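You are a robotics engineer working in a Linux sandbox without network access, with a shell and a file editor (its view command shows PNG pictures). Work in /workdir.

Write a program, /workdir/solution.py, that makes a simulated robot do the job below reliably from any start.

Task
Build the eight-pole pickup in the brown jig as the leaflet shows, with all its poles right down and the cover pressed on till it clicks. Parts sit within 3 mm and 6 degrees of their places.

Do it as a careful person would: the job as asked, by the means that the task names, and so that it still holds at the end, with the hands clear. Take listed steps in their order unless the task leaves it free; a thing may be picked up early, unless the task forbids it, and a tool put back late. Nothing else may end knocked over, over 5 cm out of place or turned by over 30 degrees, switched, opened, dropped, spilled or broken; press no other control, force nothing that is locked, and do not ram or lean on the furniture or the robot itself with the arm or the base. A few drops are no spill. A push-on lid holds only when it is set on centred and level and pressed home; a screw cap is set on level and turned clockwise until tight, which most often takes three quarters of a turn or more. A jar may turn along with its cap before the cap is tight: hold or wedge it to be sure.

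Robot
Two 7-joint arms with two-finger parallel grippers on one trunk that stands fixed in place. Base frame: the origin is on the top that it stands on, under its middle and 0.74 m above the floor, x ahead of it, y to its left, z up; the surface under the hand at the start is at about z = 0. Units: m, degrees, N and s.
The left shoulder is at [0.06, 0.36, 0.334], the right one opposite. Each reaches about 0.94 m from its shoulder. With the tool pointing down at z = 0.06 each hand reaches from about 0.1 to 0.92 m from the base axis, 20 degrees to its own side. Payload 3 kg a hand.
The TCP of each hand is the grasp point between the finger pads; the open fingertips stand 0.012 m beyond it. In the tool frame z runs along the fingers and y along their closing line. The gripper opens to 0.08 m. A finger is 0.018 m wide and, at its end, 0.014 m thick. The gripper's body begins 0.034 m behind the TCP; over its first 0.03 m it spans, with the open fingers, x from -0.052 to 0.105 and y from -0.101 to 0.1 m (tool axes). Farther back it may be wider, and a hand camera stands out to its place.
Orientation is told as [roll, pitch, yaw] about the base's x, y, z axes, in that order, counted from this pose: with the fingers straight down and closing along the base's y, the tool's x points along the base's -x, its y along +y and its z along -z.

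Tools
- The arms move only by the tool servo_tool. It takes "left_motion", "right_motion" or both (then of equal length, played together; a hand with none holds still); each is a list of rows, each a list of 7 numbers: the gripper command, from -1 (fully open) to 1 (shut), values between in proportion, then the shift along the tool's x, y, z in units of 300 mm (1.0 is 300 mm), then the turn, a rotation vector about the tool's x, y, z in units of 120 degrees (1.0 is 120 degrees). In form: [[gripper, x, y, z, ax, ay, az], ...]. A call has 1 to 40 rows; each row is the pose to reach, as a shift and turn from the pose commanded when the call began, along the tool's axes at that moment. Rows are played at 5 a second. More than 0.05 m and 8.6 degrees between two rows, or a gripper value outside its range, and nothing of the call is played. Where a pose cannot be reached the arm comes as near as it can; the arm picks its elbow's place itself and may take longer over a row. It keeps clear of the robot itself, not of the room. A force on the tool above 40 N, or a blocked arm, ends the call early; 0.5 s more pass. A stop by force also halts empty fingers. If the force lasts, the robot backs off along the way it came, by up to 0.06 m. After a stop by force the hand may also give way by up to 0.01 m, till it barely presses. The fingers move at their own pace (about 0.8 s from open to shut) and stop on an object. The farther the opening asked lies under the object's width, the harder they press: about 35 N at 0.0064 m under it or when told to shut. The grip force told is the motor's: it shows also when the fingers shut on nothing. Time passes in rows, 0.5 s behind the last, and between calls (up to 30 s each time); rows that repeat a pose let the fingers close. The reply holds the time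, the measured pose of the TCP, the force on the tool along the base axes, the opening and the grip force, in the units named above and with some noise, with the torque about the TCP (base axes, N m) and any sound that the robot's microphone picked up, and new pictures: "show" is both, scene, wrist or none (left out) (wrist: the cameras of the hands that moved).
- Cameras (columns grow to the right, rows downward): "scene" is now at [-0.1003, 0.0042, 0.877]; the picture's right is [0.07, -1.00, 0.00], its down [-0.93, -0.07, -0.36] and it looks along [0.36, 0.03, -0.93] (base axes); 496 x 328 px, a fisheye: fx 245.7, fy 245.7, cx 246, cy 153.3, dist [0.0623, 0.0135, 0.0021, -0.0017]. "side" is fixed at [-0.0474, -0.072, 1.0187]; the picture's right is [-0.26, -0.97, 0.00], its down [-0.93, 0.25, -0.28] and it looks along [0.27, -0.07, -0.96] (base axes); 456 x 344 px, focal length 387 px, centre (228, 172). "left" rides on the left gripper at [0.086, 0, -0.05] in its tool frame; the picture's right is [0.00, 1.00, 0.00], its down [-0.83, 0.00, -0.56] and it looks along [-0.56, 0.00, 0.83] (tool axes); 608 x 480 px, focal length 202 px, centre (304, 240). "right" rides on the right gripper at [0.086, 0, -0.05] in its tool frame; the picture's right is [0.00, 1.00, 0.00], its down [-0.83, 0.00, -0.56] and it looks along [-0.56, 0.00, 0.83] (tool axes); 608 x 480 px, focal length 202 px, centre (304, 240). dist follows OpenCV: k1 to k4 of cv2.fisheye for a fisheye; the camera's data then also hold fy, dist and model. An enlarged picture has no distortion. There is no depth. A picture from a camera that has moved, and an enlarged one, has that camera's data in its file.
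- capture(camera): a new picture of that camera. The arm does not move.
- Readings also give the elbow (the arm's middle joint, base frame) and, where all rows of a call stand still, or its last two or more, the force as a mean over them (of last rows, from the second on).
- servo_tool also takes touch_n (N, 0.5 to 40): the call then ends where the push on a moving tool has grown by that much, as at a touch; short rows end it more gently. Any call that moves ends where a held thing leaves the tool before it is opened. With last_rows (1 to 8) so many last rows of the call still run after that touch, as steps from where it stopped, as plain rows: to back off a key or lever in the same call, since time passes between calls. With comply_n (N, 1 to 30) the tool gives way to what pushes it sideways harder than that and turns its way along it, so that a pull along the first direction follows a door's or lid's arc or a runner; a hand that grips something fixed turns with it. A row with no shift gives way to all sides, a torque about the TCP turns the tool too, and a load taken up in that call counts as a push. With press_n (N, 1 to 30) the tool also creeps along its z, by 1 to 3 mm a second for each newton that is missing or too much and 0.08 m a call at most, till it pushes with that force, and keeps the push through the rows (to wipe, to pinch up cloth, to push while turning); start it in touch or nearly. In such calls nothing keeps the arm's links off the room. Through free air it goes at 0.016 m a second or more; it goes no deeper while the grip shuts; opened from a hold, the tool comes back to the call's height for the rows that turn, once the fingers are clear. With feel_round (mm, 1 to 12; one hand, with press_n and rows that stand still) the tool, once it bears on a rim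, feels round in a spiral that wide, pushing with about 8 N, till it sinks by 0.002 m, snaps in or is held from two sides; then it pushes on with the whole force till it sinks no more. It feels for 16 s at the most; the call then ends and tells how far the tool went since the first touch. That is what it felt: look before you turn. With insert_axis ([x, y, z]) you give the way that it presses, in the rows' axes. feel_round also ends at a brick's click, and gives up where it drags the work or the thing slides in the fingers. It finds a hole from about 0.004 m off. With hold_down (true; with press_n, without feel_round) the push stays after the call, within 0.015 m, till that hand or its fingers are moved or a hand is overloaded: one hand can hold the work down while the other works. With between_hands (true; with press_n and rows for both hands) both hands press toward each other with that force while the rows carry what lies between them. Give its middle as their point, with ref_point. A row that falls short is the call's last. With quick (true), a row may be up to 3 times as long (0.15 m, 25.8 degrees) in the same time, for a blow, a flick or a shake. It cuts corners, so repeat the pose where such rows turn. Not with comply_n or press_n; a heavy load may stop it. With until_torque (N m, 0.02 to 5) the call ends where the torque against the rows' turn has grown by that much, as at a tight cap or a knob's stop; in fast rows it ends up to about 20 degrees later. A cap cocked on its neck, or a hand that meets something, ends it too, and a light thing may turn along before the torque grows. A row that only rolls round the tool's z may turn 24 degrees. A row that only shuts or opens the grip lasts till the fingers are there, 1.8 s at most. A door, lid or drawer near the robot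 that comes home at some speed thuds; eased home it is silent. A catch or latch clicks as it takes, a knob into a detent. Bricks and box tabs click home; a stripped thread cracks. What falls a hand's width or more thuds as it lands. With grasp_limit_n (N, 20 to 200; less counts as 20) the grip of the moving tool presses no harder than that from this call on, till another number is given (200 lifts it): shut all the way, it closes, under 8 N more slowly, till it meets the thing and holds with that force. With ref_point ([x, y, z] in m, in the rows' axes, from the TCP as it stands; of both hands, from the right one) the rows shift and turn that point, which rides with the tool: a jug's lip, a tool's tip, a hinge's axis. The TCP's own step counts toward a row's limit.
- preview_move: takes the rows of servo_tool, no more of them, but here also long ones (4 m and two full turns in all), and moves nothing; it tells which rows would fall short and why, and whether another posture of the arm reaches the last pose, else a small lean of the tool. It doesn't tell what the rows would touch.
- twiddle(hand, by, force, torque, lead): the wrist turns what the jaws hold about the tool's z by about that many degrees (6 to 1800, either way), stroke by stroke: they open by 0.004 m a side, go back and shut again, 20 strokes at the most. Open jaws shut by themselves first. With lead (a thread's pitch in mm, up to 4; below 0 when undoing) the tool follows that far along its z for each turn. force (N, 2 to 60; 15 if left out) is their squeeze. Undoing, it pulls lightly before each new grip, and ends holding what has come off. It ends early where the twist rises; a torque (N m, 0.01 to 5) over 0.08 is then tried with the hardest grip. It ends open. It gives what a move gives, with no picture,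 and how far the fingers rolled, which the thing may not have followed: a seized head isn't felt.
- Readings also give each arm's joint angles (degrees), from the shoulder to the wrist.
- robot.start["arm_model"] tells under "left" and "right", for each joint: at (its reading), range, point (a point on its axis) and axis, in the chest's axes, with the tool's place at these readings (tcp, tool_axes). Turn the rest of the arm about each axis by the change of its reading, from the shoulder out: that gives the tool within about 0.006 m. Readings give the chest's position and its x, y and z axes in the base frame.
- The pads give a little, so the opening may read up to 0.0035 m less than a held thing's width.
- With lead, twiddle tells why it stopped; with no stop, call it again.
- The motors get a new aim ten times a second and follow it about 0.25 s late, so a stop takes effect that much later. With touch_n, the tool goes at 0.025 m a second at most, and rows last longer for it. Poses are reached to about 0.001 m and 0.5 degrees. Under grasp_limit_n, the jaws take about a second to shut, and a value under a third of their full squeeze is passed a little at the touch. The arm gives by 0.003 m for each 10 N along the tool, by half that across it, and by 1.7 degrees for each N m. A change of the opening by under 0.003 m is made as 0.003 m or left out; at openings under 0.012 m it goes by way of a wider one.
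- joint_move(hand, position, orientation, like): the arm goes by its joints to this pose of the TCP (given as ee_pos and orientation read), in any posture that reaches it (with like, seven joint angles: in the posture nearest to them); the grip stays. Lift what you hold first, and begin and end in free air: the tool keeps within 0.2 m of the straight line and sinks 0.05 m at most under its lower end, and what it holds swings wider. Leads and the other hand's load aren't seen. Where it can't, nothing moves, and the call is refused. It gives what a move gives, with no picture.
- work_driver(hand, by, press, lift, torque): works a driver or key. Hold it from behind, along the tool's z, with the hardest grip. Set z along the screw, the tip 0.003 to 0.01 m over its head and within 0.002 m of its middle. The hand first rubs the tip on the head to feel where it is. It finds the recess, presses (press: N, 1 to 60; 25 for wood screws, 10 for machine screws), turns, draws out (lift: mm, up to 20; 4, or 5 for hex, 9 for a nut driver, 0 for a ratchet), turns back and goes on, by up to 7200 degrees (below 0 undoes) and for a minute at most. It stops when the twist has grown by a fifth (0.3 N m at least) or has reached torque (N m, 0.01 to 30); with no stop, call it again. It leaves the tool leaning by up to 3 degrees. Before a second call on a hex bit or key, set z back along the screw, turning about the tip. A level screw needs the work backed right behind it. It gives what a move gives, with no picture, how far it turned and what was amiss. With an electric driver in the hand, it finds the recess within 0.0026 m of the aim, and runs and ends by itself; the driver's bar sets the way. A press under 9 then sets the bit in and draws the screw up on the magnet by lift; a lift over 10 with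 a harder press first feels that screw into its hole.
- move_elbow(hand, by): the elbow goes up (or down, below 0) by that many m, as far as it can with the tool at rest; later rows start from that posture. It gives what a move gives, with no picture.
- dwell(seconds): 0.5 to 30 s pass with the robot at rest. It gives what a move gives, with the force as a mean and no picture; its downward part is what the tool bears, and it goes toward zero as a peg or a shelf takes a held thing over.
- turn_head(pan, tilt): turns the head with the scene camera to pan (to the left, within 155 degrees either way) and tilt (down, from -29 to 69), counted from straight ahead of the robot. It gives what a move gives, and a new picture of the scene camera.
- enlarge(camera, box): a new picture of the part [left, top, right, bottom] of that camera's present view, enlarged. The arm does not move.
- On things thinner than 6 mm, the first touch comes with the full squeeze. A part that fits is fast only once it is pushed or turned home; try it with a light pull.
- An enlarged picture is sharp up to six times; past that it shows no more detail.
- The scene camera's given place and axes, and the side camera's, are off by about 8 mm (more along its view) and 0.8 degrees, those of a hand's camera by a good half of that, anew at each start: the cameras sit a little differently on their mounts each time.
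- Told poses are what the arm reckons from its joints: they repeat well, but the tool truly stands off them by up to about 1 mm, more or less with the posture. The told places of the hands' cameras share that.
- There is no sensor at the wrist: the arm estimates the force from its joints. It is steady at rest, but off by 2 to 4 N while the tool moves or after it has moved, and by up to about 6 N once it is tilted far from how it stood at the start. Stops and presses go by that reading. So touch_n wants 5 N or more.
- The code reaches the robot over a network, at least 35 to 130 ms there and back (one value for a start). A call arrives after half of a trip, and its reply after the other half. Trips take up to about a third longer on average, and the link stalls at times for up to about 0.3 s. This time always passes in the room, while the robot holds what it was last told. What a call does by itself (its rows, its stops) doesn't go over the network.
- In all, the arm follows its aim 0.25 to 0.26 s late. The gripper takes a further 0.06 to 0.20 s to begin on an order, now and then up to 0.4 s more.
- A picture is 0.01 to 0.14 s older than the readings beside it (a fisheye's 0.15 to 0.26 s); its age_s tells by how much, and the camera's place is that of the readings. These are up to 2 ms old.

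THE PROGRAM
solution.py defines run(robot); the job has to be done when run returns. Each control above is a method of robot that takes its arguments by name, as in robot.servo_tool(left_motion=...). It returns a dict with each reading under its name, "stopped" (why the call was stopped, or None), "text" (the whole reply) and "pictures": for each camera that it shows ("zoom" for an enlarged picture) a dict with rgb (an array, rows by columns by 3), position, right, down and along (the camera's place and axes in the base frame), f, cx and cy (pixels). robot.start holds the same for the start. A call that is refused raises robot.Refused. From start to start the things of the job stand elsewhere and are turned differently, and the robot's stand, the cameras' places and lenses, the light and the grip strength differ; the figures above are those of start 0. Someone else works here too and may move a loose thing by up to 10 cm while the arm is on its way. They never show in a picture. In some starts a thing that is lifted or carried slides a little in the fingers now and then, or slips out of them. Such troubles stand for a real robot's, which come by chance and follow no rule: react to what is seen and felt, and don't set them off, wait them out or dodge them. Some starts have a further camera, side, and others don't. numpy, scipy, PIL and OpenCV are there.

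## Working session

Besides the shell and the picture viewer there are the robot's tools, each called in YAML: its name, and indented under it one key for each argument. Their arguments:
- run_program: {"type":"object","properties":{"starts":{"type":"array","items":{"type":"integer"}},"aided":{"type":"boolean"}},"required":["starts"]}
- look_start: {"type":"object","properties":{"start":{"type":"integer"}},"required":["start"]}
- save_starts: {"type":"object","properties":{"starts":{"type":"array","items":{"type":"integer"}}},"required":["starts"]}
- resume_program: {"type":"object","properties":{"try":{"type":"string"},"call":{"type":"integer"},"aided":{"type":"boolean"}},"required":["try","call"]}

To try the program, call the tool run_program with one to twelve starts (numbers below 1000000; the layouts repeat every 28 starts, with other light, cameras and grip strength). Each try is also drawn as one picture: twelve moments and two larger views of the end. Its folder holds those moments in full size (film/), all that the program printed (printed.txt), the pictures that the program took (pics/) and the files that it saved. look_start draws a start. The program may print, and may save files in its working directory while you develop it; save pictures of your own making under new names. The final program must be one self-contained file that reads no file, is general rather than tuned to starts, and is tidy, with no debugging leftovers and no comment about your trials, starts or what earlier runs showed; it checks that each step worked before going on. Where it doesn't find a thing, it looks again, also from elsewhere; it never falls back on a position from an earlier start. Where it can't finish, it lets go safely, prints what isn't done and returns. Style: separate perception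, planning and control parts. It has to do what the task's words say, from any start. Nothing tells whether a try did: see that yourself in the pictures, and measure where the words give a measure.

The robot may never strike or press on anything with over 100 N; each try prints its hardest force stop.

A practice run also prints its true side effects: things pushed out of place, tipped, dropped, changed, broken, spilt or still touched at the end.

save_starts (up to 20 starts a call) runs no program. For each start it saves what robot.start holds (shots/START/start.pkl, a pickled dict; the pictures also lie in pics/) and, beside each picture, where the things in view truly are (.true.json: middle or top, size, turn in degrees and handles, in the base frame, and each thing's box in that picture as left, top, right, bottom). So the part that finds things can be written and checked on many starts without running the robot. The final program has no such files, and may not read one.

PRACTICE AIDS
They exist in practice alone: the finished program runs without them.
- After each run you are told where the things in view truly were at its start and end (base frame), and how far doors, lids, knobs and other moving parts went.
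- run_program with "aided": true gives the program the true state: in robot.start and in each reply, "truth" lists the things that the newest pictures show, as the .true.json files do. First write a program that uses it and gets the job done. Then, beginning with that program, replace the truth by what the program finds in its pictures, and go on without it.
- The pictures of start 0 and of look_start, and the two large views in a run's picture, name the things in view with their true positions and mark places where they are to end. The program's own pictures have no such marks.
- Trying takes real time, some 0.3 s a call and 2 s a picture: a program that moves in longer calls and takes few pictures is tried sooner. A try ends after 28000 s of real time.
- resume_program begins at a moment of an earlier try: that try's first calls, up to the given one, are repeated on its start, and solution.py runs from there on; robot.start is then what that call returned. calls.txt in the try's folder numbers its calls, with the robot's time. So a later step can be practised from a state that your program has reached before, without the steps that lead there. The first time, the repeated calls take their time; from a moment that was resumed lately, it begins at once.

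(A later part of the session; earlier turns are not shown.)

```bash
cd /workdir; sed -n 280,560p src/40_survey.py; cat src/45_inspection.py
```

```text
    def unmoved(self, shape, count, reach):
        """Parts that stand where they stood before, though something may now lie on them."""
        return [upright_fit(shape, thing.pose, self.views, 1.0, self.bench.things) for thing in self.earlier
                if thing.shape is shape and not thing.has_fallen]

    def seated(self, shape, count, reach):
        """Parts that have dropped into the seats that are next to be filled."""
        looks, parts = POLE_END if shape is POLE else shape, []
        for seat in self.bench.open_seats(shape) if shape is self.bench.left_to_do()[0] else ():
            fit = locate(looks, seat.pose, self.views, (1, 1, 0, 0, 0, 0), (1, 1, 0.5, 0.3, 0.3, 1),
                         solids_of(near(self.bench.things, seat.pose, shape)))
            parts.append(Thing(shape, fit.pose, trusted(fit, looks)))
        return parts

    def fallen(self, shape, count, reach):
        """Flat parts that lie or lean on other things."""
        top, things = self.top(reach, 2.0 if shape is MAGNET else 3.0), self.bench.things
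        swings = np.degrees(2.5 * top.step / shape.size[1::-1])
        tilts = itertools.product(swings[0] * np.arange(-2, 3), swings[1] * np.arange(-4, 5))
        rests = [shape.resting(*tilt) for tilt in tilts if np.hypot(*tilt) < 42]
        guesses = top.likely_poses(shape, rests, 42, 9 + count, [*solids_of(things), *self.obstacles])
        return [fallen_fit(shape, guess, self.views, top.step, things) for guess in guesses]

    def leaning(self, shape, count, reach):
        """Poles that lean on a thing or stand on it, found by their upper ends."""
        things, poles = self.bench.things, []

        def end_fit(pose, shift):
            screens = solids_of(near(things, pose, POLE))
            return locate(POLE_END, pose, self.views, np.repeat((shift, 0), 3), np.repeat((2, 0.02), 3), screens)

        ends = pole_ends(self.top(reach, 1.0), [*solids_of(things), *self.obstacles], 100)
        fits = [end_fit(motion(*end) @ motion(z=-24), 1.0) for end in ends]
        for fit in sorted(fits, key=lambda fit: -trusted(fit, POLE_END))[:8 + count]:
            solids = solids_of(near(things, fit.pose, POLE))
            for heading, lean in [(0, 0), *itertools.product(range(0, 360, 30), (26, 48))]:
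                guess = fit.pose @ motion(z=24, rz=heading) @ motion(ry=lean) @ motion(z=-24)
                hull = POLE.hull.placed(guess)
                if not lean or hull.low[2] > -4 and abs(min(map(hull.separation, solids), default=9)) < 3.5:
                    pole = fallen_fit(POLE, guess, self.views, 1.5, things)
                    pole.support = min(pole.support, trusted(end_fit(pole.pose, 0.0), POLE_END))
                    poles.append(pole)
        return poles

    def lying(self, shape, count, reach):
        """Poles that lie on the bench or on a thing."""
        top, things, poles = self.top(reach, 1.0), self.bench.things, []
        ground = ndimage.grey_opening(top.relief(solids_of(things)), 7)
        headings, scores = lying_pole_scores(top, ground)
        covered = sum(thing.shape is COIL for thing in self.bench.built) == 2
        shiny = [thing.hull for thing in things if thing.shape in BOXES or thing.shape is BASEPLATE and not covered
                 or thing.shape is POLE and thing in self.bench.loose]
        scores *= ~ndimage.binary_dilation(top.relief([*shiny, *self.obstacles]) > 0, iterations=4)
        for peak in peaks_of(scores, 11, 4 + count):
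            guess = motion(*(top.low + peak), ground[peak], rz=headings[peak]) @ LYING_POLE
            fit = locate(FALLEN_POLE, guess, self.views, (0, 5, 4, 20, 0, 0),
                         (1.5 if ground[peak] else 0.3, 5, 4, 20, 0.02, 0.02))
            poles.append(Thing(POLE, fit.pose if fit.support > 0.3 else guess, scores[peak]))
        return poles


FLAT_PARTS = (COVER, BASEPLATE, COIL, MAGNET)
ALL_PARTS = (*FLAT_PARTS, POLE)

# The way to search, what for, how far from the jig, and the least support; the surest come first.
SEARCHES = ((Search.upright, ALL_PARTS, 260, 0.44),
            (Search.unmoved, ALL_PARTS, 0, 0.3),
            (Search.seated, ALL_PARTS, 0, 0.5),
            (Search.upright, ALL_PARTS, 400, 0.44),
            (Search.fallen, FLAT_PARTS, 260, 0.44),
            (Search.lying, [POLE], 260, 0.42),
            (Search.leaning, [POLE], 260, 0.5),
            (Search.lying, [POLE], 450, 0.42),
            (Search.upright, ALL_PARTS, 260, 0.38),
            (Search.lying, [POLE], 260, 0.34),
            (Search.upright, ALL_PARTS, 260, 0.3),
            (Search.fallen, FLAT_PARTS, 260, 0.33),
            (Search.leaning, [POLE], 260, 0.38),
            (Search.lying, [POLE], 260, 0.22))


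def paleness(view):
    """From 0 where the picture has the colour of the bench to 1 where it has that of paper."""
    colours = np.log(cv2.GaussianBlur(view.rgb, (0, 0), 0.8).astype(np.float32) + 8)
    warmth = colours[..., 0] - colours[..., 2]
    bench = view.project(np.array(list(itertools.product(range(150, 400, 10), range(-420, -200, 10), [0.0]))))
    return ((np.median(sample(warmth, bench[None])) - warmth) / 0.25).clip(0, 1)


def find_leaflets(views):
    """The standing cards beyond the work: pale faces with straight edges."""
    margin = np.array([(-93, y, 9.0) for y in range(-200, 201, 20)])
    beside = np.array([(-96.5 + 0.364 * z, y, z) for y in (-222, 222) for z in range(10, 80, 10)])
    papers, fields = [paleness(view) for view in views], [edge_field(view.rgb, 1.5) for view in views]

    def merit(places, yaw):
        total = 0
        for view, paper, field in zip(views, papers, fields):
            def pixels_of(points):
                return view.project(places[:, None] + transform(motion(rz=yaw), points))

            pixels = pixels_of(LEAFLET.points[::2])
            du, dv = unit(pixels_of(LEAFLET.points[::2] + LEAFLET.tangents[::2]) - pixels).transpose(2, 0, 1)
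            values = sample(field, pixels) * view.holds(pixels)[..., None]
            total -= (values[..., 0] * (du * du - dv * dv) + values[..., 1] * 2 * du * dv).sum(axis=1)
            for points, sign in ((margin, 1), (beside, -1)):
                pixels = pixels_of(points)
                total += sign * ((sample(paper, pixels) - 0.5) * view.holds(pixels)).sum(axis=1)
        return total

    xs, ys, yaws = np.arange(440, 700, 6.0), np.arange(-1000, 300, 8.0), np.arange(-12, 13, 2.0)
    places = np.array(list(itertools.product(xs, ys, [0.0])))
    scores = np.array([merit(places, yaw) for yaw in yaws])
    best = scores.max(axis=0).reshape(len(xs), len(ys))
    peaks = np.flatnonzero(best == ndimage.maximum_filter(best, 5))
    fits = []
    for peak in sorted(peaks, key=lambda peak: -best.flat[peak])[:20]:
        guess = motion(*places[peak], rz=yaws[scores[:, peak].argmax()])
        fits.append(locate(LEAFLET, guess, views, (6, 30, 0, 0, 0, 1.5), (6, 20, 0.5, 0.02, 0.02, 2)))
    leaflets = []
    for fit in sorted(fits, key=lambda fit: -fit.support * merit(fit.pose[None, :3, 3], yaw_of(fit.pose))[0]):
        leaflet = Thing(LEAFLET, fit.pose, fit.support)
        if fit.support > 0.38 and all(leaflet.hull.separation(other.hull) > -5 for other in leaflets):
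            leaflets.append(leaflet)
    return leaflets


def find_guitar(views):
    """Solids round the teal guitar body and round the fittings that stand on it."""
    top = TopView(views, (40, -400), (560, 400), 2.0)
    votes, seen = np.zeros(top.cells), np.zeros(top.cells)
    for view in views:
        colours = np.log(top.picture(view, GUITAR_HEIGHT).astype(np.float32) + 8)
        redness, shown = colours[..., 0] - colours[..., 1], top.shown(view, GUITAR_HEIGHT)
        votes += shown & (redness < np.percentile(redness[shown], 70) - 0.45)
        seen += shown
    labels, count = ndimage.label(ndimage.binary_opening(votes >= np.maximum(0.5 * seen, 1), iterations=2))
    if not count:
        return []
    body = labels == 1 + np.argmax(np.bincount(labels.ravel())[1:])
    places = top.points(0)[ndimage.binary_dilation(body, iterations=5)][:, :2].astype(np.float32)
    regions = [(np.abs(places[:, 0] - x) <= 18, GUITAR_HEIGHT) for x in range(40, 580, 32)]
    regions.append((places[:, 1] > places[:, 1].min() + 140, GUITAR_FITTINGS))
    outlines = [(cv2.approxPolyDP(cv2.convexHull(places[region]), 1.5, True)[:, 0], height)
                for region, height in regions if region.sum() > 20]
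    return [Solid.prism(outline, 0, height) for outline, height in outlines if len(outline) > 2]


class Bench:
    """Where the things on the bench were last seen."""

    def __init__(self):
        self.jig, self.built, self.loose = None, [], []
        self.fixtures, self.leaflets, self.guitar = [], [], []
        self.doubted = []

    @property
    def things(self):
        return [self.jig, *self.built, *self.loose, *self.fixtures]

    def area(self, reach):
        """The corners of the bench to so far on either side of the jig."""
        y = self.jig.pose[1, 3]
        return (min(36, 230 - 0.75 * reach), y - reach), (435 + reach / 3, y + reach)

    def missing(self, shape):
        return dict(PARTS)[shape] - sum(thing.shape is shape for thing in self.built + self.loose)

    def left_to_do(self):
        built = [thing.shape for thing in self.built]
        return [shape for shape, count in PARTS for _ in range(count - built.count(shape))]

    def open_seats(self, shape):
        """The seats for this kind of part that are still empty."""
        def built(kind):
            return [thing for thing in self.built if thing.shape is kind]

        if shape is BASEPLATE:
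            seats = [Seat(shape, self.jig, motion(z=JIG_TOP))]
        elif shape is POLE:
            seats = [Seat(shape, coil, motion(x, 0, -5.8)) for coil in built(COIL) for x in HOLE_PLACES]
        else:
            offsets = {MAGNET: [(0, 0, 2.2)], COIL: [(0, y, 8.0) for y in ROW_PLACES], COVER: [(0, 0, 7.0)]}[shape]
            seats = [Seat(shape, built(BASEPLATE)[0], motion(*offset)) for offset in offsets]
        return [seat for seat in seats if all(gap_between(seat.pose, thing.pose)[0] > 6 for thing in built(shape))]

    def screens(self, thing):
        """The solids near a thing that may hide it."""
        hull = thing.hull
        return solids_of(other for other in self.things if other is not thing and other.hull.separation(hull) < 45)

    def looks_of(self, thing):
        """The shape by which a thing is found best as it now stands."""
        if thing.shape is not COIL or thing not in self.built:
            return FALLEN_POLE if thing.lies else thing.shape
        places = [transform(inverse(thing.pose), pole.place)[0] for pole in self.built if pole.mate is thing]
        return coil_face(tuple(x for x in HOLE_PLACES if any(abs(x - place) < 5 for place in places)))

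    def near_hand(self, tool, opening, thing):
        """The other things that the hand comes close to."""
        solids = [solid.placed(tool) for solid in hand_solids(opening)]
        return [other for other in (self.jig, *self.loose, *self.fixtures)
                if other is not thing and min(solid.separation(other.hull) for solid in solids) < 5]

    def move(self, thing, pose):
        """Gives a thing a new pose; what is built on it goes along."""
        change, thing.pose = pose @ inverse(thing.pose), pose
        for other in self.built:
            if other.mate is thing:
                self.move(other, change @ other.pose)

    def has_room_for(self, thing):
        """Whether a thing can be there, with what is known already."""
        def is_in_the_way(other):
            if other.shape is thing.shape or not thing.has_fallen:
                return True
            in_a_hole = thing.shape is POLE and tilt_of(thing.pose) < 10 and other.shape in (COIL, COVER, RACK)
            return not in_a_hole and any(solid.distance(core) < 1 for solid in other.solids)

        hull, core = thing.hull, transform(thing.pose, (0, 0, 15)) if thing.shape is COVER else thing.place
        overlapped = (other for other in self.things if other.hull.separation(hull) < -3.5)
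        return hull.low[2] > -3 and not any(map(is_in_the_way, overlapped))

    def take_up(self, found, least, most, group):
        """Adds the best supported of these to the group; at doubted places they count for less."""
        def merit(thing):
            doubts = sum(other.shape is thing.shape and np.linalg.norm(other.place - thing.place) < 8
                         for other in self.doubted)
            return thing.support * 0.8 ** doubts

        wanted = len(group) + most
        for thing in sorted(found, key=merit, reverse=True):
            if merit(thing) >= least and len(group) < wanted and self.has_room_for(thing):
                group.append(thing)

    def find_jig(self, views):
        if self.jig:
            fit = locate(JIG, self.jig.pose, views, (2, 2, 0, 0, 0, 0), screens=self.screens(self.jig))
            if fit.support > 0.25:
                return True
        guesses = TopView(views, *WORK_AREA, 2.0).likely_poses(JIG, [np.eye(4)], 0, 3, [])
        fits = [upright_fit(JIG, guess, views, 3.0, []) for guess in guesses]
        jig = max(fits, key=lambda fit: fit.support, default=None)
        if jig is None or jig.support < 0.28:
            return False
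        self.jig = self.jig or jig
        self.move(self.jig, nearest_likeness(JIG, jig.pose, self.jig.pose))
        return True

    def read_survey(self, close_views, wide_views):
        """Finds everything anew; False if the jig does not show."""
        if not self.find_jig(close_views):
            return False
        earlier, self.loose, self.fixtures = self.loose, [], []
        self.align(close_views)
        self.leaflets, self.guitar = find_leaflets(wide_views), find_guitar(wide_views)
        search, found = Search(self, close_views, earlier), {}
        for shape in (RACK, *BOXES):
            self.take_up(search.upright(shape, 1, 450), 0.33, 1, self.fixtures)
        for way, shapes, reach, least in SEARCHES:
            for shape in filter(self.missing, shapes):
                if (way, shape, reach) not in found:
                    found[way, shape, reach] = way(search, shape, self.missing(shape), reach)
                self.take_up(found[way, shape, reach], least, self.missing(shape), self.loose)
        return True

    def align(self, views):
        """Shifts each view so that all agree on the jig."""
        for view in views:
            fit = locate(JIG, self.jig.pose, [view], (2, 2, 0, 0, 0, 0), (2, 2, 0.01, 0.01, 0.01, 0.01),
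                         [thing.hull for thing in self.built])
            if fit.support > 0.3:
                view.pose = shifted(view.pose, self.jig.pose[:3, 3] - fit.pose[:3, 3])


# ----------------------------------------------------------------------------- close looks

def bounds_of(thing, margin=6.0):
    (x, y), z = thing.shape.size[:2] / 2 + margin, thing.shape.size[2]
    return transform(thing.pose, Solid.box((-x, x), (-y, y), (-margin / 2, z + margin / 2)).corners)


def along_sight(pose, point, view, height):
    """The pose moved along the line of sight to one of its points, till that point has the given height.

    One picture tells a direction much better than a distance, and heights on the bench are known.
    """
    point = transform(pose, point)
    ray = point - view.eye
    return shifted(pose, ray * (height - point[2]) / ray[2])


def share_seen(thing, view, screens):
    return len(Outline(view, thing.shape, thing.pose, screens).points) / len(thing.shape.points)


def sighting(thing, view, screens, shift=4.0, turn=3.0, focus=None):
    """The fit of a resting thing near its last place; it is most exact at the focus."""
    turn, depth = (0.0, 0.2) if thing.shape is POLE else (4 * turn, 0.3) if thing.shape is FALLEN_POLE else (turn, 1.0)
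    span, leeway = on_table(thing.pose, shift, turn, 0), on_table(thing.pose, shift, turn, depth)
    if tilt_of(thing.pose) > 2.5 and thing.place[2] > 6:
        leeway[3:5] = leeway[3:5].clip(4.0)
    fit = locate(thing.shape, thing.pose, [view], span, leeway, screens)
    focus = thing.place if focus is None else focus
    fit.pose = along_sight(fit.pose, transform(inverse(thing.pose), focus), view, focus[2])
    return fit


class Grip:
    """A part in the fingers, with its pose in the tool frame."""

    def __init__(self, thing, tool):
        self.thing, self.pose, self.bias = thing, inverse(tool) @ thing.pose, 0.0

    def fit(self, guess, view, screens, span, swing):
        return locate(self.thing.shape, guess, [view], span, (1.5, 0.4, 1.5, 0.2, swing, 0.2), screens)

    def measure(self, tool, view, screens):
        """Finds the pose exactly while the part still rests on the bench, and how much too high it looks."""
        fit, height = self.fit(self.thing.pose, view, screens, (2.5, 0.6, 2.5, 0, 0, 0), 0.3), self.thing.pose[2, 3]
        self.pose = inverse(tool) @ along_sight(fit.pose, (0, 0, 0), view, height)
        self.bias = np.clip(fit.pose[2, 3] - height, -0.7, 0.7)

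    def follow_slide(self, tool, view, screens):
        """Takes account of how the part has turned or sunk in the fingers; False if it does not show."""
        before = tool @ self.pose
        fit = self.fit(before, view, screens, (6, 0, 6, 0, 9, 0), 4.0)
        slide = motion_of(inverse(before) @ along_sight(fit.pose, (0, 0, 0), view, before[2, 3]))
        if fit.support > 0.45 and (abs(slide[0]) > 0.45 or abs(slide[4]) > 1.5):
            rise = (fit.pose @ inverse(self.pose))[2, 3] - tool[2, 3]
            self.pose = inverse(tool) @ along_sight(fit.pose, (0, 0, 0), view, fit.pose[2, 3] - max(rise, self.bias))
        self.thing.pose = tool @ self.pose
        return fit.support > 0.22

    @property
    def load(self):
        return [self.thing.shape.hull.placed(self.pose)]


def seated_fit(thing, view, screens):
    """The fit of a part that has been let go at its seat, however it has come to rest."""
    if thing.shape is POLE:
        return locate(POLE_HEAD, thing.pose, [view], (2.5, 2.5, 0, 0, 0, 0), (2.5, 2.5, 0, 0, 0, 0), screens)
    swings = np.degrees(3 / thing.shape.size[1::-1].clip(30))
    span = (3, 2, 0, swings[0], 1.6 * swings[1], 2)
    return locate(thing.shape, thing.pose, [view], span, (3, 3, 2, 5, 5, 3), screens)


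def seated_pose(thing, view, screens):
    """Where a part lies at its seat, and whether it is right down there."""
    fit, (length, width, height) = seated_fit(thing, view, screens), thing.shape.size
    least_support, most_astray = (0.45, 1.3) if thing.shape is POLE else (0.3, 2.4)
    if fit.support <= least_support:
        return thing.pose, False
    pose = along_sight(fit.pose, (0, 0, height), view, thing.pose[2, 3] + height)
    astray = np.linalg.norm(transform(pose, (0, 0, height)) - transform(thing.pose, (0, 0, height)))
    uneven = np.abs(pose[2, :2] * (length, width)).max()
    askew = abs(yaw_of(inverse(thing.pose) @ pose))
    return flattened(pose, thing.pose[2, 3]), astray < most_astray and uneven < 2 and askew < 4
```

```bash
cd /workdir; cat src/50_kinematics.py; sed -n 1,330p src/60_planning.py
```

```text
# =============================================================================
# Planning: the arms' reach
# =============================================================================

def spin(axis, angles):
    """Rotation matrices about one axis, for an array of angles in radians."""
    cross = np.cross(np.eye(3), axis)
    angles = np.asarray(angles)[..., None, None]
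    return np.eye(3) + np.sin(angles) * cross + (1 - np.cos(angles)) * cross @ cross


def turned(rotations, vectors):
    return (rotations @ np.asarray(vectors)[..., None])[..., 0]


def angle_about(axis, start, end):
    return np.arctan2(np.cross(start, end) @ axis, (start * end).sum(axis=-1) - (start @ axis) * (end @ axis))


def two_turns(outer, inner, start, end, branch):
    """Angles about two square axes, the inner one first, that take start to end; NaN if none do."""
    along_outer, along_inner = end @ outer, start @ inner
    rest = (start * start).sum(axis=-1) - along_outer ** 2 - along_inner ** 2
    across = branch * np.sqrt(np.where(rest >= 0, rest, np.nan))
    middle = np.stack([along_outer, along_inner, across], axis=-1) @ np.array([outer, inner, np.cross(outer, inner)])
    return angle_about(outer, middle, end), angle_about(inner, start, middle)


class Linkage:
    """Kinematics of one arm, from the model that the robot tells."""

    def __init__(self, start, hand):
        model = start["arm_model"][hand]
        chest = frame(np.array(start["chest axes"]).T, 1000 * np.array(start["chest position"]))
        self.rest, self.limits = np.array(model["at"]), np.array(model["range"])
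        self.points = transform(chest, 1000 * np.array(model["point"]))
        self.axes = unit(np.array(model["axis"]) @ chest[:3, :3].T)
        tool = Rotation.from_matrix(np.array(model["tool_axes"]).T).as_matrix()
        self.tool = chest @ frame(tool, 1000 * np.array(model["tcp"]))
        self.shoulder = self.points[1]

    def postures(self, tool):
        """All postures that put the tool there, with the last joint in steps of four degrees."""
        shoulder, elbow, wrist, flange = self.points[[1, 3, 5, 6]]
        last = np.radians(np.arange(*self.limits[6], 4.0) - self.rest[6])
        last, wrist_branch, shoulder_branch = (grid.ravel() for grid in np.meshgrid(last, (-1, 1), (-1, 1)))
        move = tool @ inverse(self.tool)
        rotation = move[:3, :3] @ spin(self.axes[6], -last)
        reach = transform(move, flange) + turned(rotation, wrist - flange) - shoulder
        upper, fore = shoulder - elbow, wrist - elbow
        cosine = (upper @ upper + fore @ fore - (reach ** 2).sum(axis=1)) / (
            2 * np.linalg.norm(upper) * np.linalg.norm(fore))
        opened = angle_about(self.axes[3], fore, upper)
        bend = opened - np.sign(opened) * np.arccos(np.where(np.abs(cosine) <= 1, cosine, np.nan))
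        back = elbow + turned(spin(self.axes[3], -bend), upper) - wrist
        roll, pitch = two_turns(self.axes[4], self.axes[5], turned(rotation.transpose(0, 2, 1), -reach), back,
                                wrist_branch)
        ball = rotation @ spin(self.axes[5], -pitch) @ spin(self.axes[4], -roll) @ spin(self.axes[3], -bend)
        pan, lift = two_turns(self.axes[0], self.axes[1], np.tile(self.axes[2], (len(last), 1)), ball @ self.axes[2],
                              shoulder_branch)
        twisted = spin(self.axes[1], -lift) @ spin(self.axes[0], -pan) @ ball @ self.axes[1]
        twist = angle_about(self.axes[2], self.axes[1], twisted)
        joints = self.rest + np.degrees(np.stack([pan, lift, twist, bend, roll, pitch, last], axis=1))
        middle = self.limits.mean(axis=1)
        joints = (joints - middle + 180) % 360 - 180 + middle
        return joints[self.slack(joints) > 0]

    def slack(self, joints):
        """Degrees left to the nearest joint limit."""
        return np.minimum(joints - self.limits[:, 0], self.limits[:, 1] - joints).min(axis=-1)

    def skeleton(self, joints):
        """The joints' places and the tool's pose, for an array of postures."""
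        joints = np.atleast_2d(joints)
        rotation, shift = np.tile(np.eye(3), (len(joints), 1, 1)), np.zeros((len(joints), 3))
        places = []
        for point, axis, angles in zip(self.points, self.axes, np.radians(joints - self.rest).T):
            places.append(rotation @ point + shift)
            rotation = rotation @ spin(axis, angles)
            shift = places[-1] - rotation @ point
        moves = np.tile(np.eye(4), (len(joints), 1, 1))
        moves[:, :3, :3], moves[:, :3, 3] = rotation, shift
        return np.stack(places, axis=1), moves @ self.tool


COLUMNS = (((60, 360, 0), (60, 360, 333), 0), ((60, -360, 0), (60, -360, 333), 0), ((0, 0, 0), (-130, 0, 850), 25))
RIGHT_HOUSING = np.array([(71, -434, 333), (49, -286, 333)], float)
HAND_POINTS = np.vstack([*(BODY_SOLIDS[0].corners * (1, share, 1) for share in (1, 0.5, 0)),
                         BODY_SOLIDS[1].corners, BODY_SOLIDS[2].corners, [(0, 0, -130), (0, 0, -207), (0, 0, -250)]])
HAND_BERTH = np.r_[np.full(len(HAND_POINTS) - 11, 99.0), np.full(8, 104.0), np.full(3, 120.0)]
FOREARM_BERTH, HOUSING_BERTH = 183.0, 110.0
HEADROOM = 52.0
DOUBTFUL, HOPELESS = 25.0, -12.0


class Reach:
    """Which postures of one arm keep clear of the robot itself and of the leaflets."""

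    def __init__(self, linkage, bench):
        self.linkage, self.bench = linkage, bench
        self.refused, self._known = [], {}

    def clearance(self, joints):
        """Millimetres to spare in each of these postures, and the height of its elbow."""
        places, tools = self.linkage.skeleton(joints)
        hand = HAND_POINTS @ tools[:, :3, :3].transpose(0, 2, 1) + tools[:, None, :3, 3]
        elbow, wrist = places[:, 3], places[:, 5]
        forearm = wrist[:, None] + np.array([0, 0.15, 0.3, 0.6, 1.0])[:, None] * (elbow - wrist)[:, None]
        spare = [forearm[..., 2] - 125, elbow[:, 2:] - 200]
        for foot, top, slimmer in COLUMNS:
            axis = np.array(foot, float), np.array(top, float)
            spare.append(distance_to_segment(hand, *axis) - HAND_BERTH + slimmer)
            spare.append(distance_to_segment(forearm, *axis) - FOREARM_BERTH + 2 * slimmer)
        if self.linkage.shoulder[1] > 0:
            spare.append(distance_to_segment(hand[:, -2:], *RIGHT_HOUSING) - HOUSING_BERTH)
        spare += [leaflet.hull.distance(forearm) - 100 for leaflet in self.bench.leaflets]
        return np.hstack(spare).min(axis=1), elbow[:, 2]

    def options(self, tool):
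        """The clear postures that reach this pose, and how awkward each is."""
        joints = self.linkage.postures(tool)
        joints = joints[(self.linkage.slack(joints) > 4) & (joints[:, 3] > 37)]
        if not len(joints):
            return joints, np.zeros(0)
        spare, elbow = self.clearance(joints)
        shortages = np.stack([20 - self.linkage.slack(joints), 55 - joints[:, 3], 20 - spare, (420 - elbow) / 8])
        strain = ((shortages.clip(0) / 12) ** 2).sum(axis=0) + ((joints[:, [2, 4]] / 70) ** 2).sum(axis=1)
        return joints[spare > HOPELESS], (strain + 0.4 * (3 - spare).clip(0))[spare > HOPELESS]

    def near(self, tool, joints):
        """The clear posture for this pose that is the best to go to from the given one, or None."""
        options, strain = self.options(tool)
        return options[np.argmin(np.linalg.norm(options - joints, axis=1) / 15 + strain)] if len(options) else None

    def plain_turn(self, tool, joints):
        """The change of yaw on the way from this posture to the pose; None if the arm has to be rearranged."""
        goal = self.near(tool, joints)
        if goal is None or np.abs(goal - joints)[[2, 4]].max() > 60 or min(goal[5], joints[5]) < 8:
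            return None
        poses = self.linkage.skeleton(np.linspace(joints, goal, 20))[1]
        return wrapped(np.diff([station_of(pose)[3] for pose in poses])).sum()

    def best(self, tool):
        """The least strain and its posture for working at this pose and just above it."""
        key = tuple(station_of(tool).round())
        if key not in self._known:
            self._known[key] = np.inf, None
            low, low_strain = self.options(tool)
            high, high_strain = self.options(raised(tool, HEADROOM)) if len(low) else (low, low_strain)
            if len(high):
                change = np.linalg.norm(low[:, None] - high, axis=2)
                strain = np.maximum(low_strain[:, None], high_strain) + ((change - 15).clip(0) / 10) ** 2
                if strain.min() < 18:
                    self._known[key] = strain.min(), low[strain.min(axis=1).argmin()]
        strain, posture = self._known[key]
        for other, spare in self.refused if posture is not None else ():
            if np.all(np.array(gap_between(tool, other)) < (25, 12)) and self.spare(posture) < spare + 3:
                return np.inf, None
        return strain, posture

    def spare(self, posture):
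        return min(self.clearance(posture)[0][0], DOUBTFUL)

    def refuse(self, tool, posture):
        """Rules out this pose and those near it that leave the arm no more room."""
        self.refused.append((tool, self.spare(posture)))


# ----------------------------------------------------------------------------- room for the hand

FOOT_OUTLINE = [(x, side * y) for side in (-1, 1) for x, y in ((73, 12), (62, 38), (10, 90), (-15, 98), (-150, 98))]
ARM_FEET = [Solid.prism(FOOT_OUTLINE, 0, 140).placed(motion(60, y)) for y in (-360, 360)]
CRUISING_HEIGHT = 40.0
FINGER_MARGIN, BODY_MARGIN = 1.0, 3.0


def way_up(tool):
    """The way out of a grasp: as near to straight up as the faces of the jaws allow."""
    return unit(UP - tool[2, 1] * tool[:3, 1])


class Room:
    """The solids that a hand has to keep clear of."""

    def __init__(self, bench, without=()):
        self.solids = [TRUNK, *ARM_FEET, *bench.guitar, *bench.jig.solids,
                       *(LEAFLET.hull.placed(leaflet.pose @ motion(-5)) for leaflet in bench.leaflets),
                       *(thing.hull for thing in bench.fixtures)]
        for thing in bench.built + bench.loose:
            if thing not in without:
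                self.solids += thing.solids if thing.shape is BASEPLATE else [thing.hull]
        self.lows = np.array([solid.low for solid in self.solids])
        self.highs = np.array([solid.high for solid in self.solids])
        self._admitted = {}

    def gap(self, solid, enough):
        """The distance to the nearest solid, if it is less than enough."""
        near = np.flatnonzero((np.maximum(self.lows - solid.high, solid.low - self.highs) < enough).all(axis=1))
        return min([enough, *(solid.separation(self.solids[k]) for k in near)])

    def spare(self, tool, opening, load=(), rise=0.0, enough=0.0):
        """Millimetres to spare beyond the margins, for a hand that may rise so far from here."""
        fingers, spare = finger_solids(round(opening, 1)), enough
        for solid, margin in [*((solid, FINGER_MARGIN) for solid in [*fingers, *load]),
                              *((solid, BODY_MARGIN) for solid in BODY_SOLIDS)]:
            solid = solid.placed(tool).swept(rise * way_up(tool)) if rise else solid.placed(tool)
            spare = min(self.gap(solid, spare + margin), solid.low[2]) - margin
            if spare < min(enough, 0):
                break
        return spare

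    def admits(self, tool, opening, rise=25.0):
        key = (tool.tobytes(), opening, rise)
        if key not in self._admitted:
            self._admitted[key] = self.spare(tool, opening, rise=rise) >= 0
        return self._admitted[key]


def lowest_point(tool, load=()):
    return min(solid.placed(tool).low[2] for solid in [*finger_solids(20.0), *BODY_SOLIDS[:3], *load])


def passing_height(bench, *others):
    """The height at which a hand and its load pass over the parts, loose or built."""
    return max([CRUISING_HEIGHT, *(thing.hull.high[2] + 9 for thing in [*bench.built, *bench.loose, *others])])


def hovering(tool, floor, load=()):
    """The lowest pose on the way up from this one at which the hand and its load are over that floor."""
    way = way_up(tool)
    return shifted(tool, way / way[2] * max(0.0, floor - lowest_point(tool, load)))


# ----------------------------------------------------------------------------- routes

def between(start, end, stride=20.0, turn=10.0):
    """Poses from one station to another, the last included."""
    count = int(max(np.linalg.norm(end[:3] - start[:3]) / stride, np.abs(end[3:] - start[3:]).max() / turn)) + 1
    return [tool_pose(*(start + (end - start) * (k + 1) / count)) for k in range(count)]


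def is_free(room, poses, opening, load):
    """Whether the hand keeps its distance along the way, or at least as much as it has at the ends."""
    ends = (poses[0], poses[-1])
    wanted = min(room.spare(pose, opening, load, enough=6.0) for pose in ends) - 0.5
    floor = min(CRUISING_HEIGHT, *(lowest_point(pose, load) for pose in ends)) - 3
    return all(lowest_point(pose, load) > floor and room.spare(pose, opening, load, enough=6.0) >= wanted
               for pose in poses[1:-1])


def servo_routes(room, start, goal, turn, opening, load):
    """Paths of the tool that are free, the plainest first; turn is a hint of the change of yaw."""
    first, last = station_of(start), station_of(goal)
    last[3] = first[3] + turn + wrapped(last[3] - first[3] - turn)
    middle = (first + last) / 2
    for extra, via in itertools.product((0, 18, 45, 120), (None, (320, middle[1]), (370, middle[1]), (250, -150))):
        height = min(first[2], last[2]) + extra
        stations = [np.r_[end[:2], max(end[2], height), end[3:]] for end in (first, last)]
        if via is not None:
            stations[1:1] = [np.r_[via, end[2:]] for end in stations]
        stations = [first, *stations, last]
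        legs = [leg for leg in zip(stations, stations[1:]) if np.abs(leg[1] - leg[0]).max() > 0.5]
        if is_free(room, [start, *(pose for leg in legs for pose in between(*leg)), goal], opening, load):
            paths = [between(*leg, 150, 40) for leg in legs]
            yield [pose for path in paths for pose in [*path, path[-1]]][:-2] + [goal]


def joint_routes(room, reach, start, goal, opening, load):
    """Series of postures from one to another that are free, the shortest first."""
    def tool_at(joints):
        return reach.linkage.skeleton(joints)[1]

    def above(joints):
        tool = tool_at(joints)[0]
        outward = unit((tool[:3, 3] - reach.linkage.shoulder) * (1, 1, 0))
        lifted = (reach.near(shifted(tool, shift), joints) for shift in (90 * UP, 90 * UP + 70 * outward, 260 * UP))
        return [None, *(posture for posture in lifted if posture is not None)]

    hubs = [None]
    for place in ((300, 0.6 * reach.linkage.shoulder[1], 400), (330, 1.3 * reach.linkage.shoulder[1], 400)):
        hub = reach.best(tool_pose(*place))[1]
        if hub is not None:
            hubs.append(np.r_[hub[:6], (start[6] + goal[6]) / 2])
    routes = [np.array([posture for posture in (start, *stops, goal) if posture is not None])
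              for stops in itertools.product(above(start), hubs, above(goal))]
    for route in sorted(routes, key=lambda route: np.linalg.norm(np.diff(route, axis=0), axis=1).sum()):
        legs = [np.linspace(a, b, int(np.abs(b - a).max() / 5) + 2) for a, b in zip(route, route[1:])]
        spare = reach.clearance(np.vstack(legs))[0]
        if spare.min() > min(spare[0], 0) - 8 and is_free(room, tool_at(np.vstack(legs)), opening, load):
            yield [posture for leg in legs for posture in leg[:0:-12][::-1]]


# ----------------------------------------------------------------------------- moves

@dataclass(frozen=True)
class Handling:
    """How a kind of part is taken, dragged and set in."""
    flank: float     # height of the sides that it is held by
    tips: tuple      # heights of the fingertips over its foot
    offsets: tuple   # places of the grip along it
    back: tuple      # height of the face that the fingertips drag it by, and their opening
    mouth: float     # height over its seat at which it begins to enter
    entry: float     # how far it has to have entered before it is let go

    @property
    def drop(self):
        """The greatest height over its seat at which it may be let go."""
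        return self.mouth - self.entry


HANDLING = {
    BASEPLATE: Handling(8.0, (1.5, 3.8), (0, 5, -5, 15, -15, 25, -25, 34, -34), (2.2, 2.0), 2.85, 2.5),
    MAGNET: Handling(6.0, (3.3,), (0, 8, -8, 16, -16, 23, -23), (6.0, 22.0), 4.7, 1.4),
    COIL: Handling(12.0, (7.0,), (0, 10, -10, 20, -20, 28, -28), (12.0, 36.0), 10.0, 3.5),
    POLE: Handling(24.0, (15.0, 18.5), (0,), (24.0, 0.0), 17.8, 6.0),
    COVER: Handling(16.0, (4.0, 9.0), (0, 10, -10, 20, -20, 32, -32), (16.0, 40.0), 19.5, 19.0),
}


@dataclass
class Stance:
    """A pose of the tool that is free and in reach."""
    tool: np.ndarray
    opening: float
    cost: float
    posture: np.ndarray


@dataclass
class Move:
    """A part is carried, or dragged, from where the hand meets it to where the hand leaves it."""
    hand: str
    thing: Thing
    hold: np.ndarray
    start: Stance
    end: Stance
    goal: np.ndarray
    cost: float
    seat: Seat = None
    drags: bool = False


def tip_to_tool(pitch):
    """Where the TCP is from the fingers' lowest corner, along and above the bench."""
    sine, cosine = np.sin(np.radians(abs(pitch))), np.cos(np.radians(pitch))
    return np.sign(pitch) * (FINGERTIP * sine - 9 * cosine), FINGERTIP * cosine + 9 * sine


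def width_in(shape, hold):
    """How wide a part is between jaws that are placed so."""
    return np.abs(hold[:3, 1]) @ np.r_[shape.size[:2], HANDLING[shape].flank]


def holds_on(thing, goal):
    """Poses of the tool in the frame of a part that is to go to the goal, each with a cost."""
    if thing.lies:
        return holds_on_lying_pole(not Thing(POLE, goal).lies) + holds_on_leaning_pole(tilt_of(thing.pose))
    handling = HANDLING[thing.shape]
    grounds = [(0.3 * rank, motion(z=tip)) for rank, tip in enumerate(handling.tips)]
    if thing.has_fallen and thing.shape is not POLE:
        grounds += slanted_grounds(thing.shape.size[1], handling.flank)
    return [(cost + ((pitch - 4) / 18) ** 2 + (offset / 18) ** 2,
             ground @ tool_pose(offset, 0, tip_to_tool(pitch)[1], 0, pitch))
            for pitch in (0, 10, -10, 20, -20, 30, -27, 40, -33, 48, 56)
            for offset in handling.offsets for cost, ground in grounds]


def slanted_grounds(width, flank):
    """Planes for the fingertips that are rolled against a flat part and reach just past its upper edges."""
    for roll, overlap in itertools.product((0, 6, -6, 12, -12, 20, -20), (6, 3, 1.8)):
        rolled = motion(z=flank / 2, rx=roll)
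        edge = transform(inverse(rolled), [(0, side * width / 2, flank) for side in (-1, 1)])[:, 2].min()
        yield abs(roll) / 8 + (4 / overlap) ** 2, rolled @ motion(z=edge - overlap)


def holds_on_lying_pole(to_stand):
    """Steep holds near one end let a pole be stood up; any hold that spans it will do to lay it elsewhere."""
    def hold(along, skew, pitch, aside=0.0):
        ahead, above = tip_to_tool(pitch)
        return inverse(LYING_POLE) @ motion(along, rz=skew) @ tool_pose(ahead + aside, 0, 0.8 + above, 0, pitch)

    if to_stand:
        return [(cost, hold(8, 180 * (pitch < 0), pitch)) for cost, pitch in ((0, 47), (0.5, 50), (1, 43), (3, -26))]
    pitches = (0, 15, -15, 30, -27)
    across = [((pitch / 18) ** 2 + abs(along) / 8, hold(along, 0, pitch))
              for pitch in pitches for along in (0, 6, -6, 10, -10)]
    endwise = [(1.5 + (pitch / 18) ** 2 + abs(aside) / 8, hold(0, 90, pitch, aside))
               for pitch in pitches for aside in ((0, 6.5, -6.5) if abs(pitch) < 20 else (0,))]
    askew = [(4 + (pitch / 18) ** 2 + abs(aside) / 2, hold(0, skew, pitch, aside - tip_to_tool(pitch)[0]))
             for pitch in (0, 10, -10) for skew in (18, -18, 36, -36, 54, -54, 72, -72) for aside in (0, 3, -3)]
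    holds = across + endwise + askew
    return holds + [(cost + 2, inverse(LYING_POLE) @ raised(LYING_POLE @ hold, 1.6)) for cost, hold in holds]


def holds_on_leaning_pole(lean):
    """Holds from above, across the upper half."""
    places = itertools.product((19, 14), (7, 4), (0, 5, -5), (0, 180), (0, 15, -15, 30, -27)) if lean < 78 else ()
    return [(8 / depth + abs(aside) / 5 + (pitch / 18) ** 2,
             motion(z=height, ry=-lean) @ tool_pose(aside, 0, 0, turn, pitch) @ motion(z=depth - FINGERTIP))
            for height, depth, aside, turn, pitch in places]


def levelled(tool, foot):
    """The tool turned towards upright about a part's foot, as far as the part still rights itself when let go."""
    yaw, pitch = station_of(tool)[3:5]
    pitch += np.clip(np.clip(pitch, -31, 45) - pitch, -13, 13)
    turned_tool = tool_pose(*foot, yaw, pitch) @ inverse(frame(tool[:3, :3], foot)) @ tool
    return hovering(raised(turned_tool, gap_between(tool, turned_tool)[1] / 12), 1.1)


def lowest_release(room, shape, tool):
    """The least lift over this pose at which the fingers have room to open, and their opening."""
    lifts, openings = np.arange(0, HANDLING[shape].drop + 1.1, 0.5), shape.size[1] + np.array([7.0, 4.5])
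```

```bash
cd /workdir; sed -n 330,560p src/60_planning.py; cat src/75_pilot.py
```

```text
    lifts, openings = np.arange(0, HANDLING[shape].drop + 1.1, 0.5), shape.size[1] + np.array([7.0, 4.5])
    for spare, lift, opening in itertools.product((0.0, -0.8 * FINGER_MARGIN), lifts, openings):
        if room.spare(raised(tool, lift), opening, rise=25.0, enough=spare) >= spare:
            return lift, opening
    return None, None


class Planner:
    """Chooses the next move towards getting a part into its seat."""

    def __init__(self, bench, arms):
        self.bench, self.arms = bench, arms
        self.reach = {hand: Reach(arm.linkage, bench) for hand, arm in arms.items()}
        self.hand, self.tried = "left", []

    def forget_refusals(self):
        for reach in self.reach.values():
            reach.refused.clear()

    def stance(self, hand, tool, room, openings):
        """The stance with the first of these openings that there is room for, or None."""
        for rank, opening in enumerate(openings):
            if room.admits(tool, opening):
                strain, posture = self.reach[hand].best(tool)
                return None if posture is None else Stance(tool, opening, strain + rank, posture)
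        return None

    def releases(self, hand, shape, hold, goal, room, seated):
        """The part's poses and the stances that let it go at the goal, or as high over a seat as it may be."""
        for pose in likenesses(shape, goal):
            tool = raised(pose @ hold, HANDLING[shape].drop) if seated else levelled(pose @ hold, pose[:3, 3])
            stance = self.stance(hand, tool, room, width_in(shape, hold) + np.array([7.0, 4.5]))
            if stance:
                yield pose, stance

    def ways_to_take(self, thing, goal, room, limit):
        """Effort, hand, hold and stances of each way that costs less than the limit; the plainest first."""
        choices = [(cost + 2.5 * (hand != self.hand), hand, hold)
                   for cost, hold in holds_on(thing, goal) for hand in HANDS]
        poses = likenesses(thing.shape, thing.pose)
        for effort, hand, hold in sorted(choices, key=lambda choice: choice[0]):
            if effort >= limit():
                return
            openings = width_in(thing.shape, hold) + np.array([11.0, 7.0, 4.5])
            stances = [self.stance(hand, pose @ hold, room, openings) for pose in poses]
            stances = [stance for stance in stances if stance and effort + stance.cost < limit()]
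            if stances:
                yield effort, hand, hold, stances

    def can_take(self, thing, goal, room, limit):
        return any(self.ways_to_take(thing, goal, room, lambda: limit))

    def transfer(self, thing, goal, room, limit, seat=None):
        """The best way to carry a part to the goal at less than this cost, or None."""
        best = None
        for effort, hand, hold, starts in self.ways_to_take(thing, goal, room, lambda: best.cost if best else limit):
            releases = self.releases(hand, thing.shape, hold, goal, room, bool(seat))
            for (pose, end), start in itertools.product(releases, starts):
                way = np.linalg.norm(start.posture - [end.posture, self.arms[hand].joints], axis=1) @ (1, 0.5)
                cost = effort + start.cost + end.cost + way / 300 + self.reluctance(start.tool)
                if cost < (best.cost if best else limit):
                    best = Move(hand, thing, hold, start, end, pose, cost, seat)
        return best

    def reluctance(self, tool):
        """A cost on what has been tried before."""
        return 1.5 * sum(np.all(np.array(gap_between(tool, other)) < (5, 8)) for other in self.tried)

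    def is_handy(self, shape, pose, room):
        """Whether a part that lies so can be taken plainly, with room to spare."""
        tip, opening = HANDLING[shape].tips[0], shape.size[1] + 13
        tools = (pose @ motion(rz=turn) @ tool_pose(offset, 0, tip + tip_to_tool(pitch)[1], 0, pitch)
                 for pitch in (0, 20) for offset in (0, 16, -16) for turn in (0, 180))
        return any(room.admits(tool, opening) and min(self.reach[hand].best(tool)[0] for hand in HANDS) < 5
                   for tool in tools)

    def free_spots(self, thing, origin, room, shunned=()):
        """Poses on the open bench for this part, the roomy ones near the origin first."""
        (_, low), (_, high) = self.bench.area(200)
        spots = [motion(x, y, rz=yaw) for x in range(120, 420, 20) for y in np.arange(low, high, 20)
                 for yaw in ((0,) if thing.shape is POLE else (0, 45, 90, 135))]
        spine = np.linspace(-0.5, 0.5, 5)[:, None] * (thing.shape.size[0] - thing.shape.size[1], 0, 0) + 3 * UP
        points = np.array([transform(spot, spine) for spot in spots])
        gaps = [solid.distance(points).min(axis=1) for solid in [*room.solids, *shunned]]
        space = np.min(gaps, axis=0) - thing.shape.size[1] / 2
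        costs = np.linalg.norm(points[:, 2] - origin, axis=1) / 8 - np.minimum(space, 35)
        return [spots[k] for k in np.argsort(costs) if space[k] > 15]

    def relay(self, thing, seat):
        """A move to a spot from which the part can go into its seat."""
        room, moves = Room(self.bench, [thing]), []
        if not self.can_take(thing, seat.pose, room, 18):
            return None
        for spot in self.free_spots(thing, (thing.place + seat.pose[:3, 3]) / 2, room)[:120:2]:
            onward = self.transfer(Thing(thing.shape, spot), seat.pose, room, 8, seat)
            move = onward and self.transfer(thing, spot, room, min([30, *(move.cost for move in moves)]) - onward.cost)
            if move:
                move.cost += onward.cost
                moves.append(move)
            if len(moves) > 2:
                break
        return moves[-1] if moves else None

    def set_aside(self, thing, shunned=()):
        """A move that sets a part on its foot on the open bench; a lying pole may first have to be laid elsewhere."""
        room = Room(self.bench, [thing])
        spots = self.free_spots(thing, thing.place, room, shunned)
        handy = (spot for spot in spots[:120:2] if thing.shape is POLE or self.is_handy(thing.shape, spot, room))
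        move = self.first_transfer(thing, handy, room)
        if move or not thing.lies:
            return move
        beds = ((spot @ motion(rz=yaw) @ LYING_POLE, spot) for spot in spots[:120:2] for yaw in range(0, 180, 30))
        handy = (bed for bed, spot in beds if self.transfer(Thing(POLE, bed), spot, room, 9))
        return self.first_transfer(thing, handy, room)

    def first_transfer(self, thing, goals, room):
        """The best way to one of the first goals that the part can be carried to."""
        moves = []
        for goal in goals:
            if not self.can_take(thing, goal, room, 16):
                break
            move = self.transfer(thing, goal, room, moves[-1].cost if moves else 22)
            moves += [move] if move else moves[-1:]
            if len(moves) > 5:
                break
        return moves[-1] if moves else None

    def places_for(self, move, grip):
        """Moves that end with a held part on the open bench."""
        shape, hold = grip.thing.shape, inverse(grip.pose)
        room, thing = Room(self.bench), Thing(shape, self.arms[move.hand].pose @ inverse(hold))
        for spot in self.free_spots(thing, thing.place, room)[:120:2]:
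            goal = spot @ LYING_POLE if Thing(shape, move.goal).lies else spot
            for pose, end in self.releases(move.hand, shape, hold, goal, room, False):
                if end.cost < 8:
                    yield Move(move.hand, move.thing, hold, move.start, end, pose, end.cost)
                    break

    def presses(self, thing, room):
        """Cost, hand, hold and stance of each way to put the fingertips on a part's back; the best first."""
        (height, opening), found = HANDLING[thing.shape].back, []
        for hand, side, skew, pitch, aside in itertools.product(
                HANDS, (90, -90), (0, 20, -20), (0, -12, 15, -22, 30, -28, 42), (0, 4, -4)):
            along, above = tip_to_tool(pitch)
            hold = motion(rz=side + skew) @ tool_pose(along + aside, 0, height + above, 0, pitch)
            stance = None if skew and aside else self.stance(hand, thing.pose @ hold, room, [opening])
            if stance:
                effort = 2.5 * (hand != self.hand) + (pitch / 15) ** 2 + abs(aside) / 3 + abs(skew) / 8
                found.append((effort + stance.cost + self.reluctance(stance.tool), hand, hold, stance))
        return sorted(found, key=lambda press: press[0])

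    def drag(self, thing, room):
        """A move that draws a part along the bench by its back, to where it can be taken."""
        starts = self.presses(thing, room)[:24] if thing.shape is not POLE and not thing.has_fallen else []
        for poses in self.slides(thing, room) if starts else ():
            for cost, hand, hold, start in starts:
                end = self.stance(hand, poses[-1] @ hold, room, [start.opening])
                if end and all(room.admits(pose @ hold, start.opening, 0) for pose in poses[:-1]):
                    return Move(hand, thing, hold, start, end, poses[-1], cost + end.cost, drags=True)
        return None

    def slides(self, thing, room):
        """Free ways along the bench after most of which the part is handy; the shortest first."""
        steps = [(far * np.cos(way), far * np.sin(way), turn) for far in (14, 24, 36, 50, 66, 84)
                 for way in np.radians(range(0, 360, 30)) for turn in (0, 25, -25, 50, -50, 75, -75)]
        snug = room.gap(thing.hull, 3.0) - 0.5
        for x, y, turn in sorted(steps, key=lambda step: np.hypot(*step[:2]) + 0.5 * abs(step[2])):
            poses = [shifted(thing.pose @ motion(rz=share * turn), (share * x, share * y, 0))
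                     for share in (0.12, 0.25, 0.4, 0.55, 0.75, 1.0)]
            if (all(room.gap(thing.shape.hull.placed(pose), 3.0) >= snug for pose in poses[::-1])
                    and all(self.is_handy(thing.shape, pose, room) for pose in poses[-2:])):
                yield poses

    def unblock(self, thing):
        """A move of a loose neighbour that keeps this part from being taken or dragged."""
        zone = Solid.prism(ring(120, *thing.place[:2]), 0, 60)
        others = [other for other in self.bench.loose if other is not thing and other.hull.separation(zone) < 0]
        others = sorted(others, key=lambda other: other.hull.separation(thing.hull))[:4]
        for group in [*([other] for other in others), others[:2], others] if others else ():
            room = Room(self.bench, [thing, *group])
            if self.can_take(thing, thing.pose, room, 12) or self.drag(thing, room):
                for other in group:
                    move = self.set_aside(other, [zone]) or self.drag(other, Room(self.bench, [other]))
                    if move:
                        return move
        return None

    def direct(self, things, seats, limit):
        best = None
        for seat in seats:
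            for thing in things:
                room = Room(self.bench, [thing])
                best = self.transfer(thing, seat.pose, room, best.cost - 0.7 if best else limit, seat) or best
            if best:
                break
        return best

    def next_move(self, shape):
        """What has fallen onto something is cleared away first; then the part goes in, directly or not."""
        here = self.arms[self.hand].pose[:3, 3]
        loose = sorted(self.bench.loose, key=lambda thing: np.linalg.norm(thing.place - here))
        heaped = sorted((thing for thing in loose if thing.has_fallen and thing.hull.high[2] > 11.5),
                        key=lambda thing: -thing.place[2])
        wanted = [thing for thing in loose if thing.shape is shape]
        seats = [seat for seat in self.bench.open_seats(shape) if not any(map(seat.holds, wanted))]
        ready = [thing for thing in wanted if seats and not thing.has_fallen]

        def moves():
            yield from map(self.set_aside, heaped)
            yield self.direct(ready, seats[:1], 3)
            yield self.direct(ready, seats[:2], 9)
            for thing in ready:
                yield self.relay(thing, seats[0])
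                yield self.drag(thing, Room(self.bench, [thing]))
            yield self.direct(ready, seats, 25)
            yield from (self.set_aside(thing) for thing in wanted if thing.has_fallen and thing not in heaped)
            yield from map(self.unblock, wanted)

        return next(filter(None, moves()), None)


# ----------------------------------------------------------------------------- getting about

HIGH_UP = 330.0
READY = {"left": tool_pose(280, -100, HIGH_UP), "right": tool_pose(350, -500, HIGH_UP, 0, 15)}
PARKED = {"left": (-12, -29, 0, 134, 0, 74, -12), "right": (7, -44, -56, 121, -35, 88, 7)}


class Pilot:
    """Takes the hands from place to place; one works while the other is parked."""

    def __init__(self, arms, reach, bench):
        self.arms, self.reach, self.bench = arms, reach, bench
        self.working = None

    def engage(self, hand):
        """The arm of this hand, with the other one out of its way."""
        if hand != self.working:
            self.working = None
            for arm in self.arms.values():
                self.rise(arm)
            if not (self.park(self.arms[HANDS[hand == "left"]]) and self.hop(self.arms[hand], READY[hand])):
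                raise Setback("the arms do not get out of each other's way")
            self.working = hand
        return self.arms[hand]

    def park(self, arm):
        """Puts an arm aside, with the housing of its shoulder turned away from the work."""
        posture = np.array(PARKED[arm.hand], float)
        return arm.jump(posture) or self.hop(arm, READY[arm.hand]) and arm.jump(posture)

    def hop(self, arm, goal):
        """Goes from one pose above everything on the bench to another; False if that is out of reach."""
        posture = self.reach[arm.hand].best(goal)[1]
        return posture is not None and (arm.jump(posture, goal) or arm.follow([goal]))

    def rise(self, arm):
        """Gets the hand above everything on the bench."""
        if arm.pose[2, 3] < HIGH_UP - 5 and not (self.bench.jig and self.find_way(arm, READY[arm.hand], arm.joints)):
            arm.follow([raised(arm.aim, HIGH_UP + 30 - arm.aim[2, 3])], rest=0)

    def lift(self, arm, load=(), over=()):
        """Goes up to where the hand passes over the work, in a second move if the first falls short."""
        goal = hovering(arm.aim, passing_height(self.bench, *over), load)
        return arm.follow([goal], stride=12) or not arm.reply["stopped"] and arm.follow([goal], stride=12)

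    def can_reach(self, arm, tool, posture):
        """Asks the robot about a pose that leaves the arm little room."""
        reach = self.reach[arm.hand]
        if reach.spare(posture) < DOUBTFUL and any(
                "no clear posture" in (arm.shortfall([raised(tool, height)]) or "") for height in (0, HEADROOM)):
            reach.refuse(tool, posture)
            return False
        return True

    def travel(self, arm, tool, posture, load=(), over=()):
        """Goes to hover over this pose, in a posture from which the hand can go down to it and up again."""
        goal = hovering(tool, passing_height(self.bench, *over), load)
        if not self.find_way(arm, goal, posture, [tool, raised(tool, HEADROOM)], load):
            self.reach[arm.hand].refuse(tool, posture)
            raise Setback(f"the {arm.hand} arm finds no way to {tool[:3, 3].round()}")

    def find_way(self, arm, goal, posture, onward=(), load=()):
        """Goes straight if the arm can, and else rearranges it on the way."""
        room, reach = Room(self.bench), self.reach[arm.hand]
        opening = arm.opening if load else max(arm.opening, arm.asked_opening)
        turn, posture = reach.plain_turn(goal, arm.joints), reach.near(goal, posture)
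        if turn is not None and self.go_straight(arm, room, goal, turn, onward, opening, load):
            if abs(arm.joints[4] - posture[4]) > 45:
                arm.raise_elbow()
            return True
        for skipped in range(3 if posture is not None else 0):
            routes = joint_routes(room, reach, arm.joints, posture, opening, load)
            route = next(itertools.islice(routes, 2 * skipped, None), None)
            if route is None or all(arm.jump(joints) for joints in route):
                break
            self.check_unhindered(arm)
        return self.go_straight(arm, room, goal, 0, onward, opening, load)

    def go_straight(self, arm, room, goal, turn, onward, opening, load):
        for path in itertools.islice(servo_routes(room, arm.aim, goal, turn, opening, load), 2):
            if not arm.shortfall([*path, *onward]):
                arrived = arm.follow(path)
                self.check_unhindered(arm)
                return arrived
        return False

    @staticmethod
    def check_unhindered(arm):
        if arm.reply["stopped"]:
            raise Lost(f"the {arm.hand} arm was stopped on its way")
```

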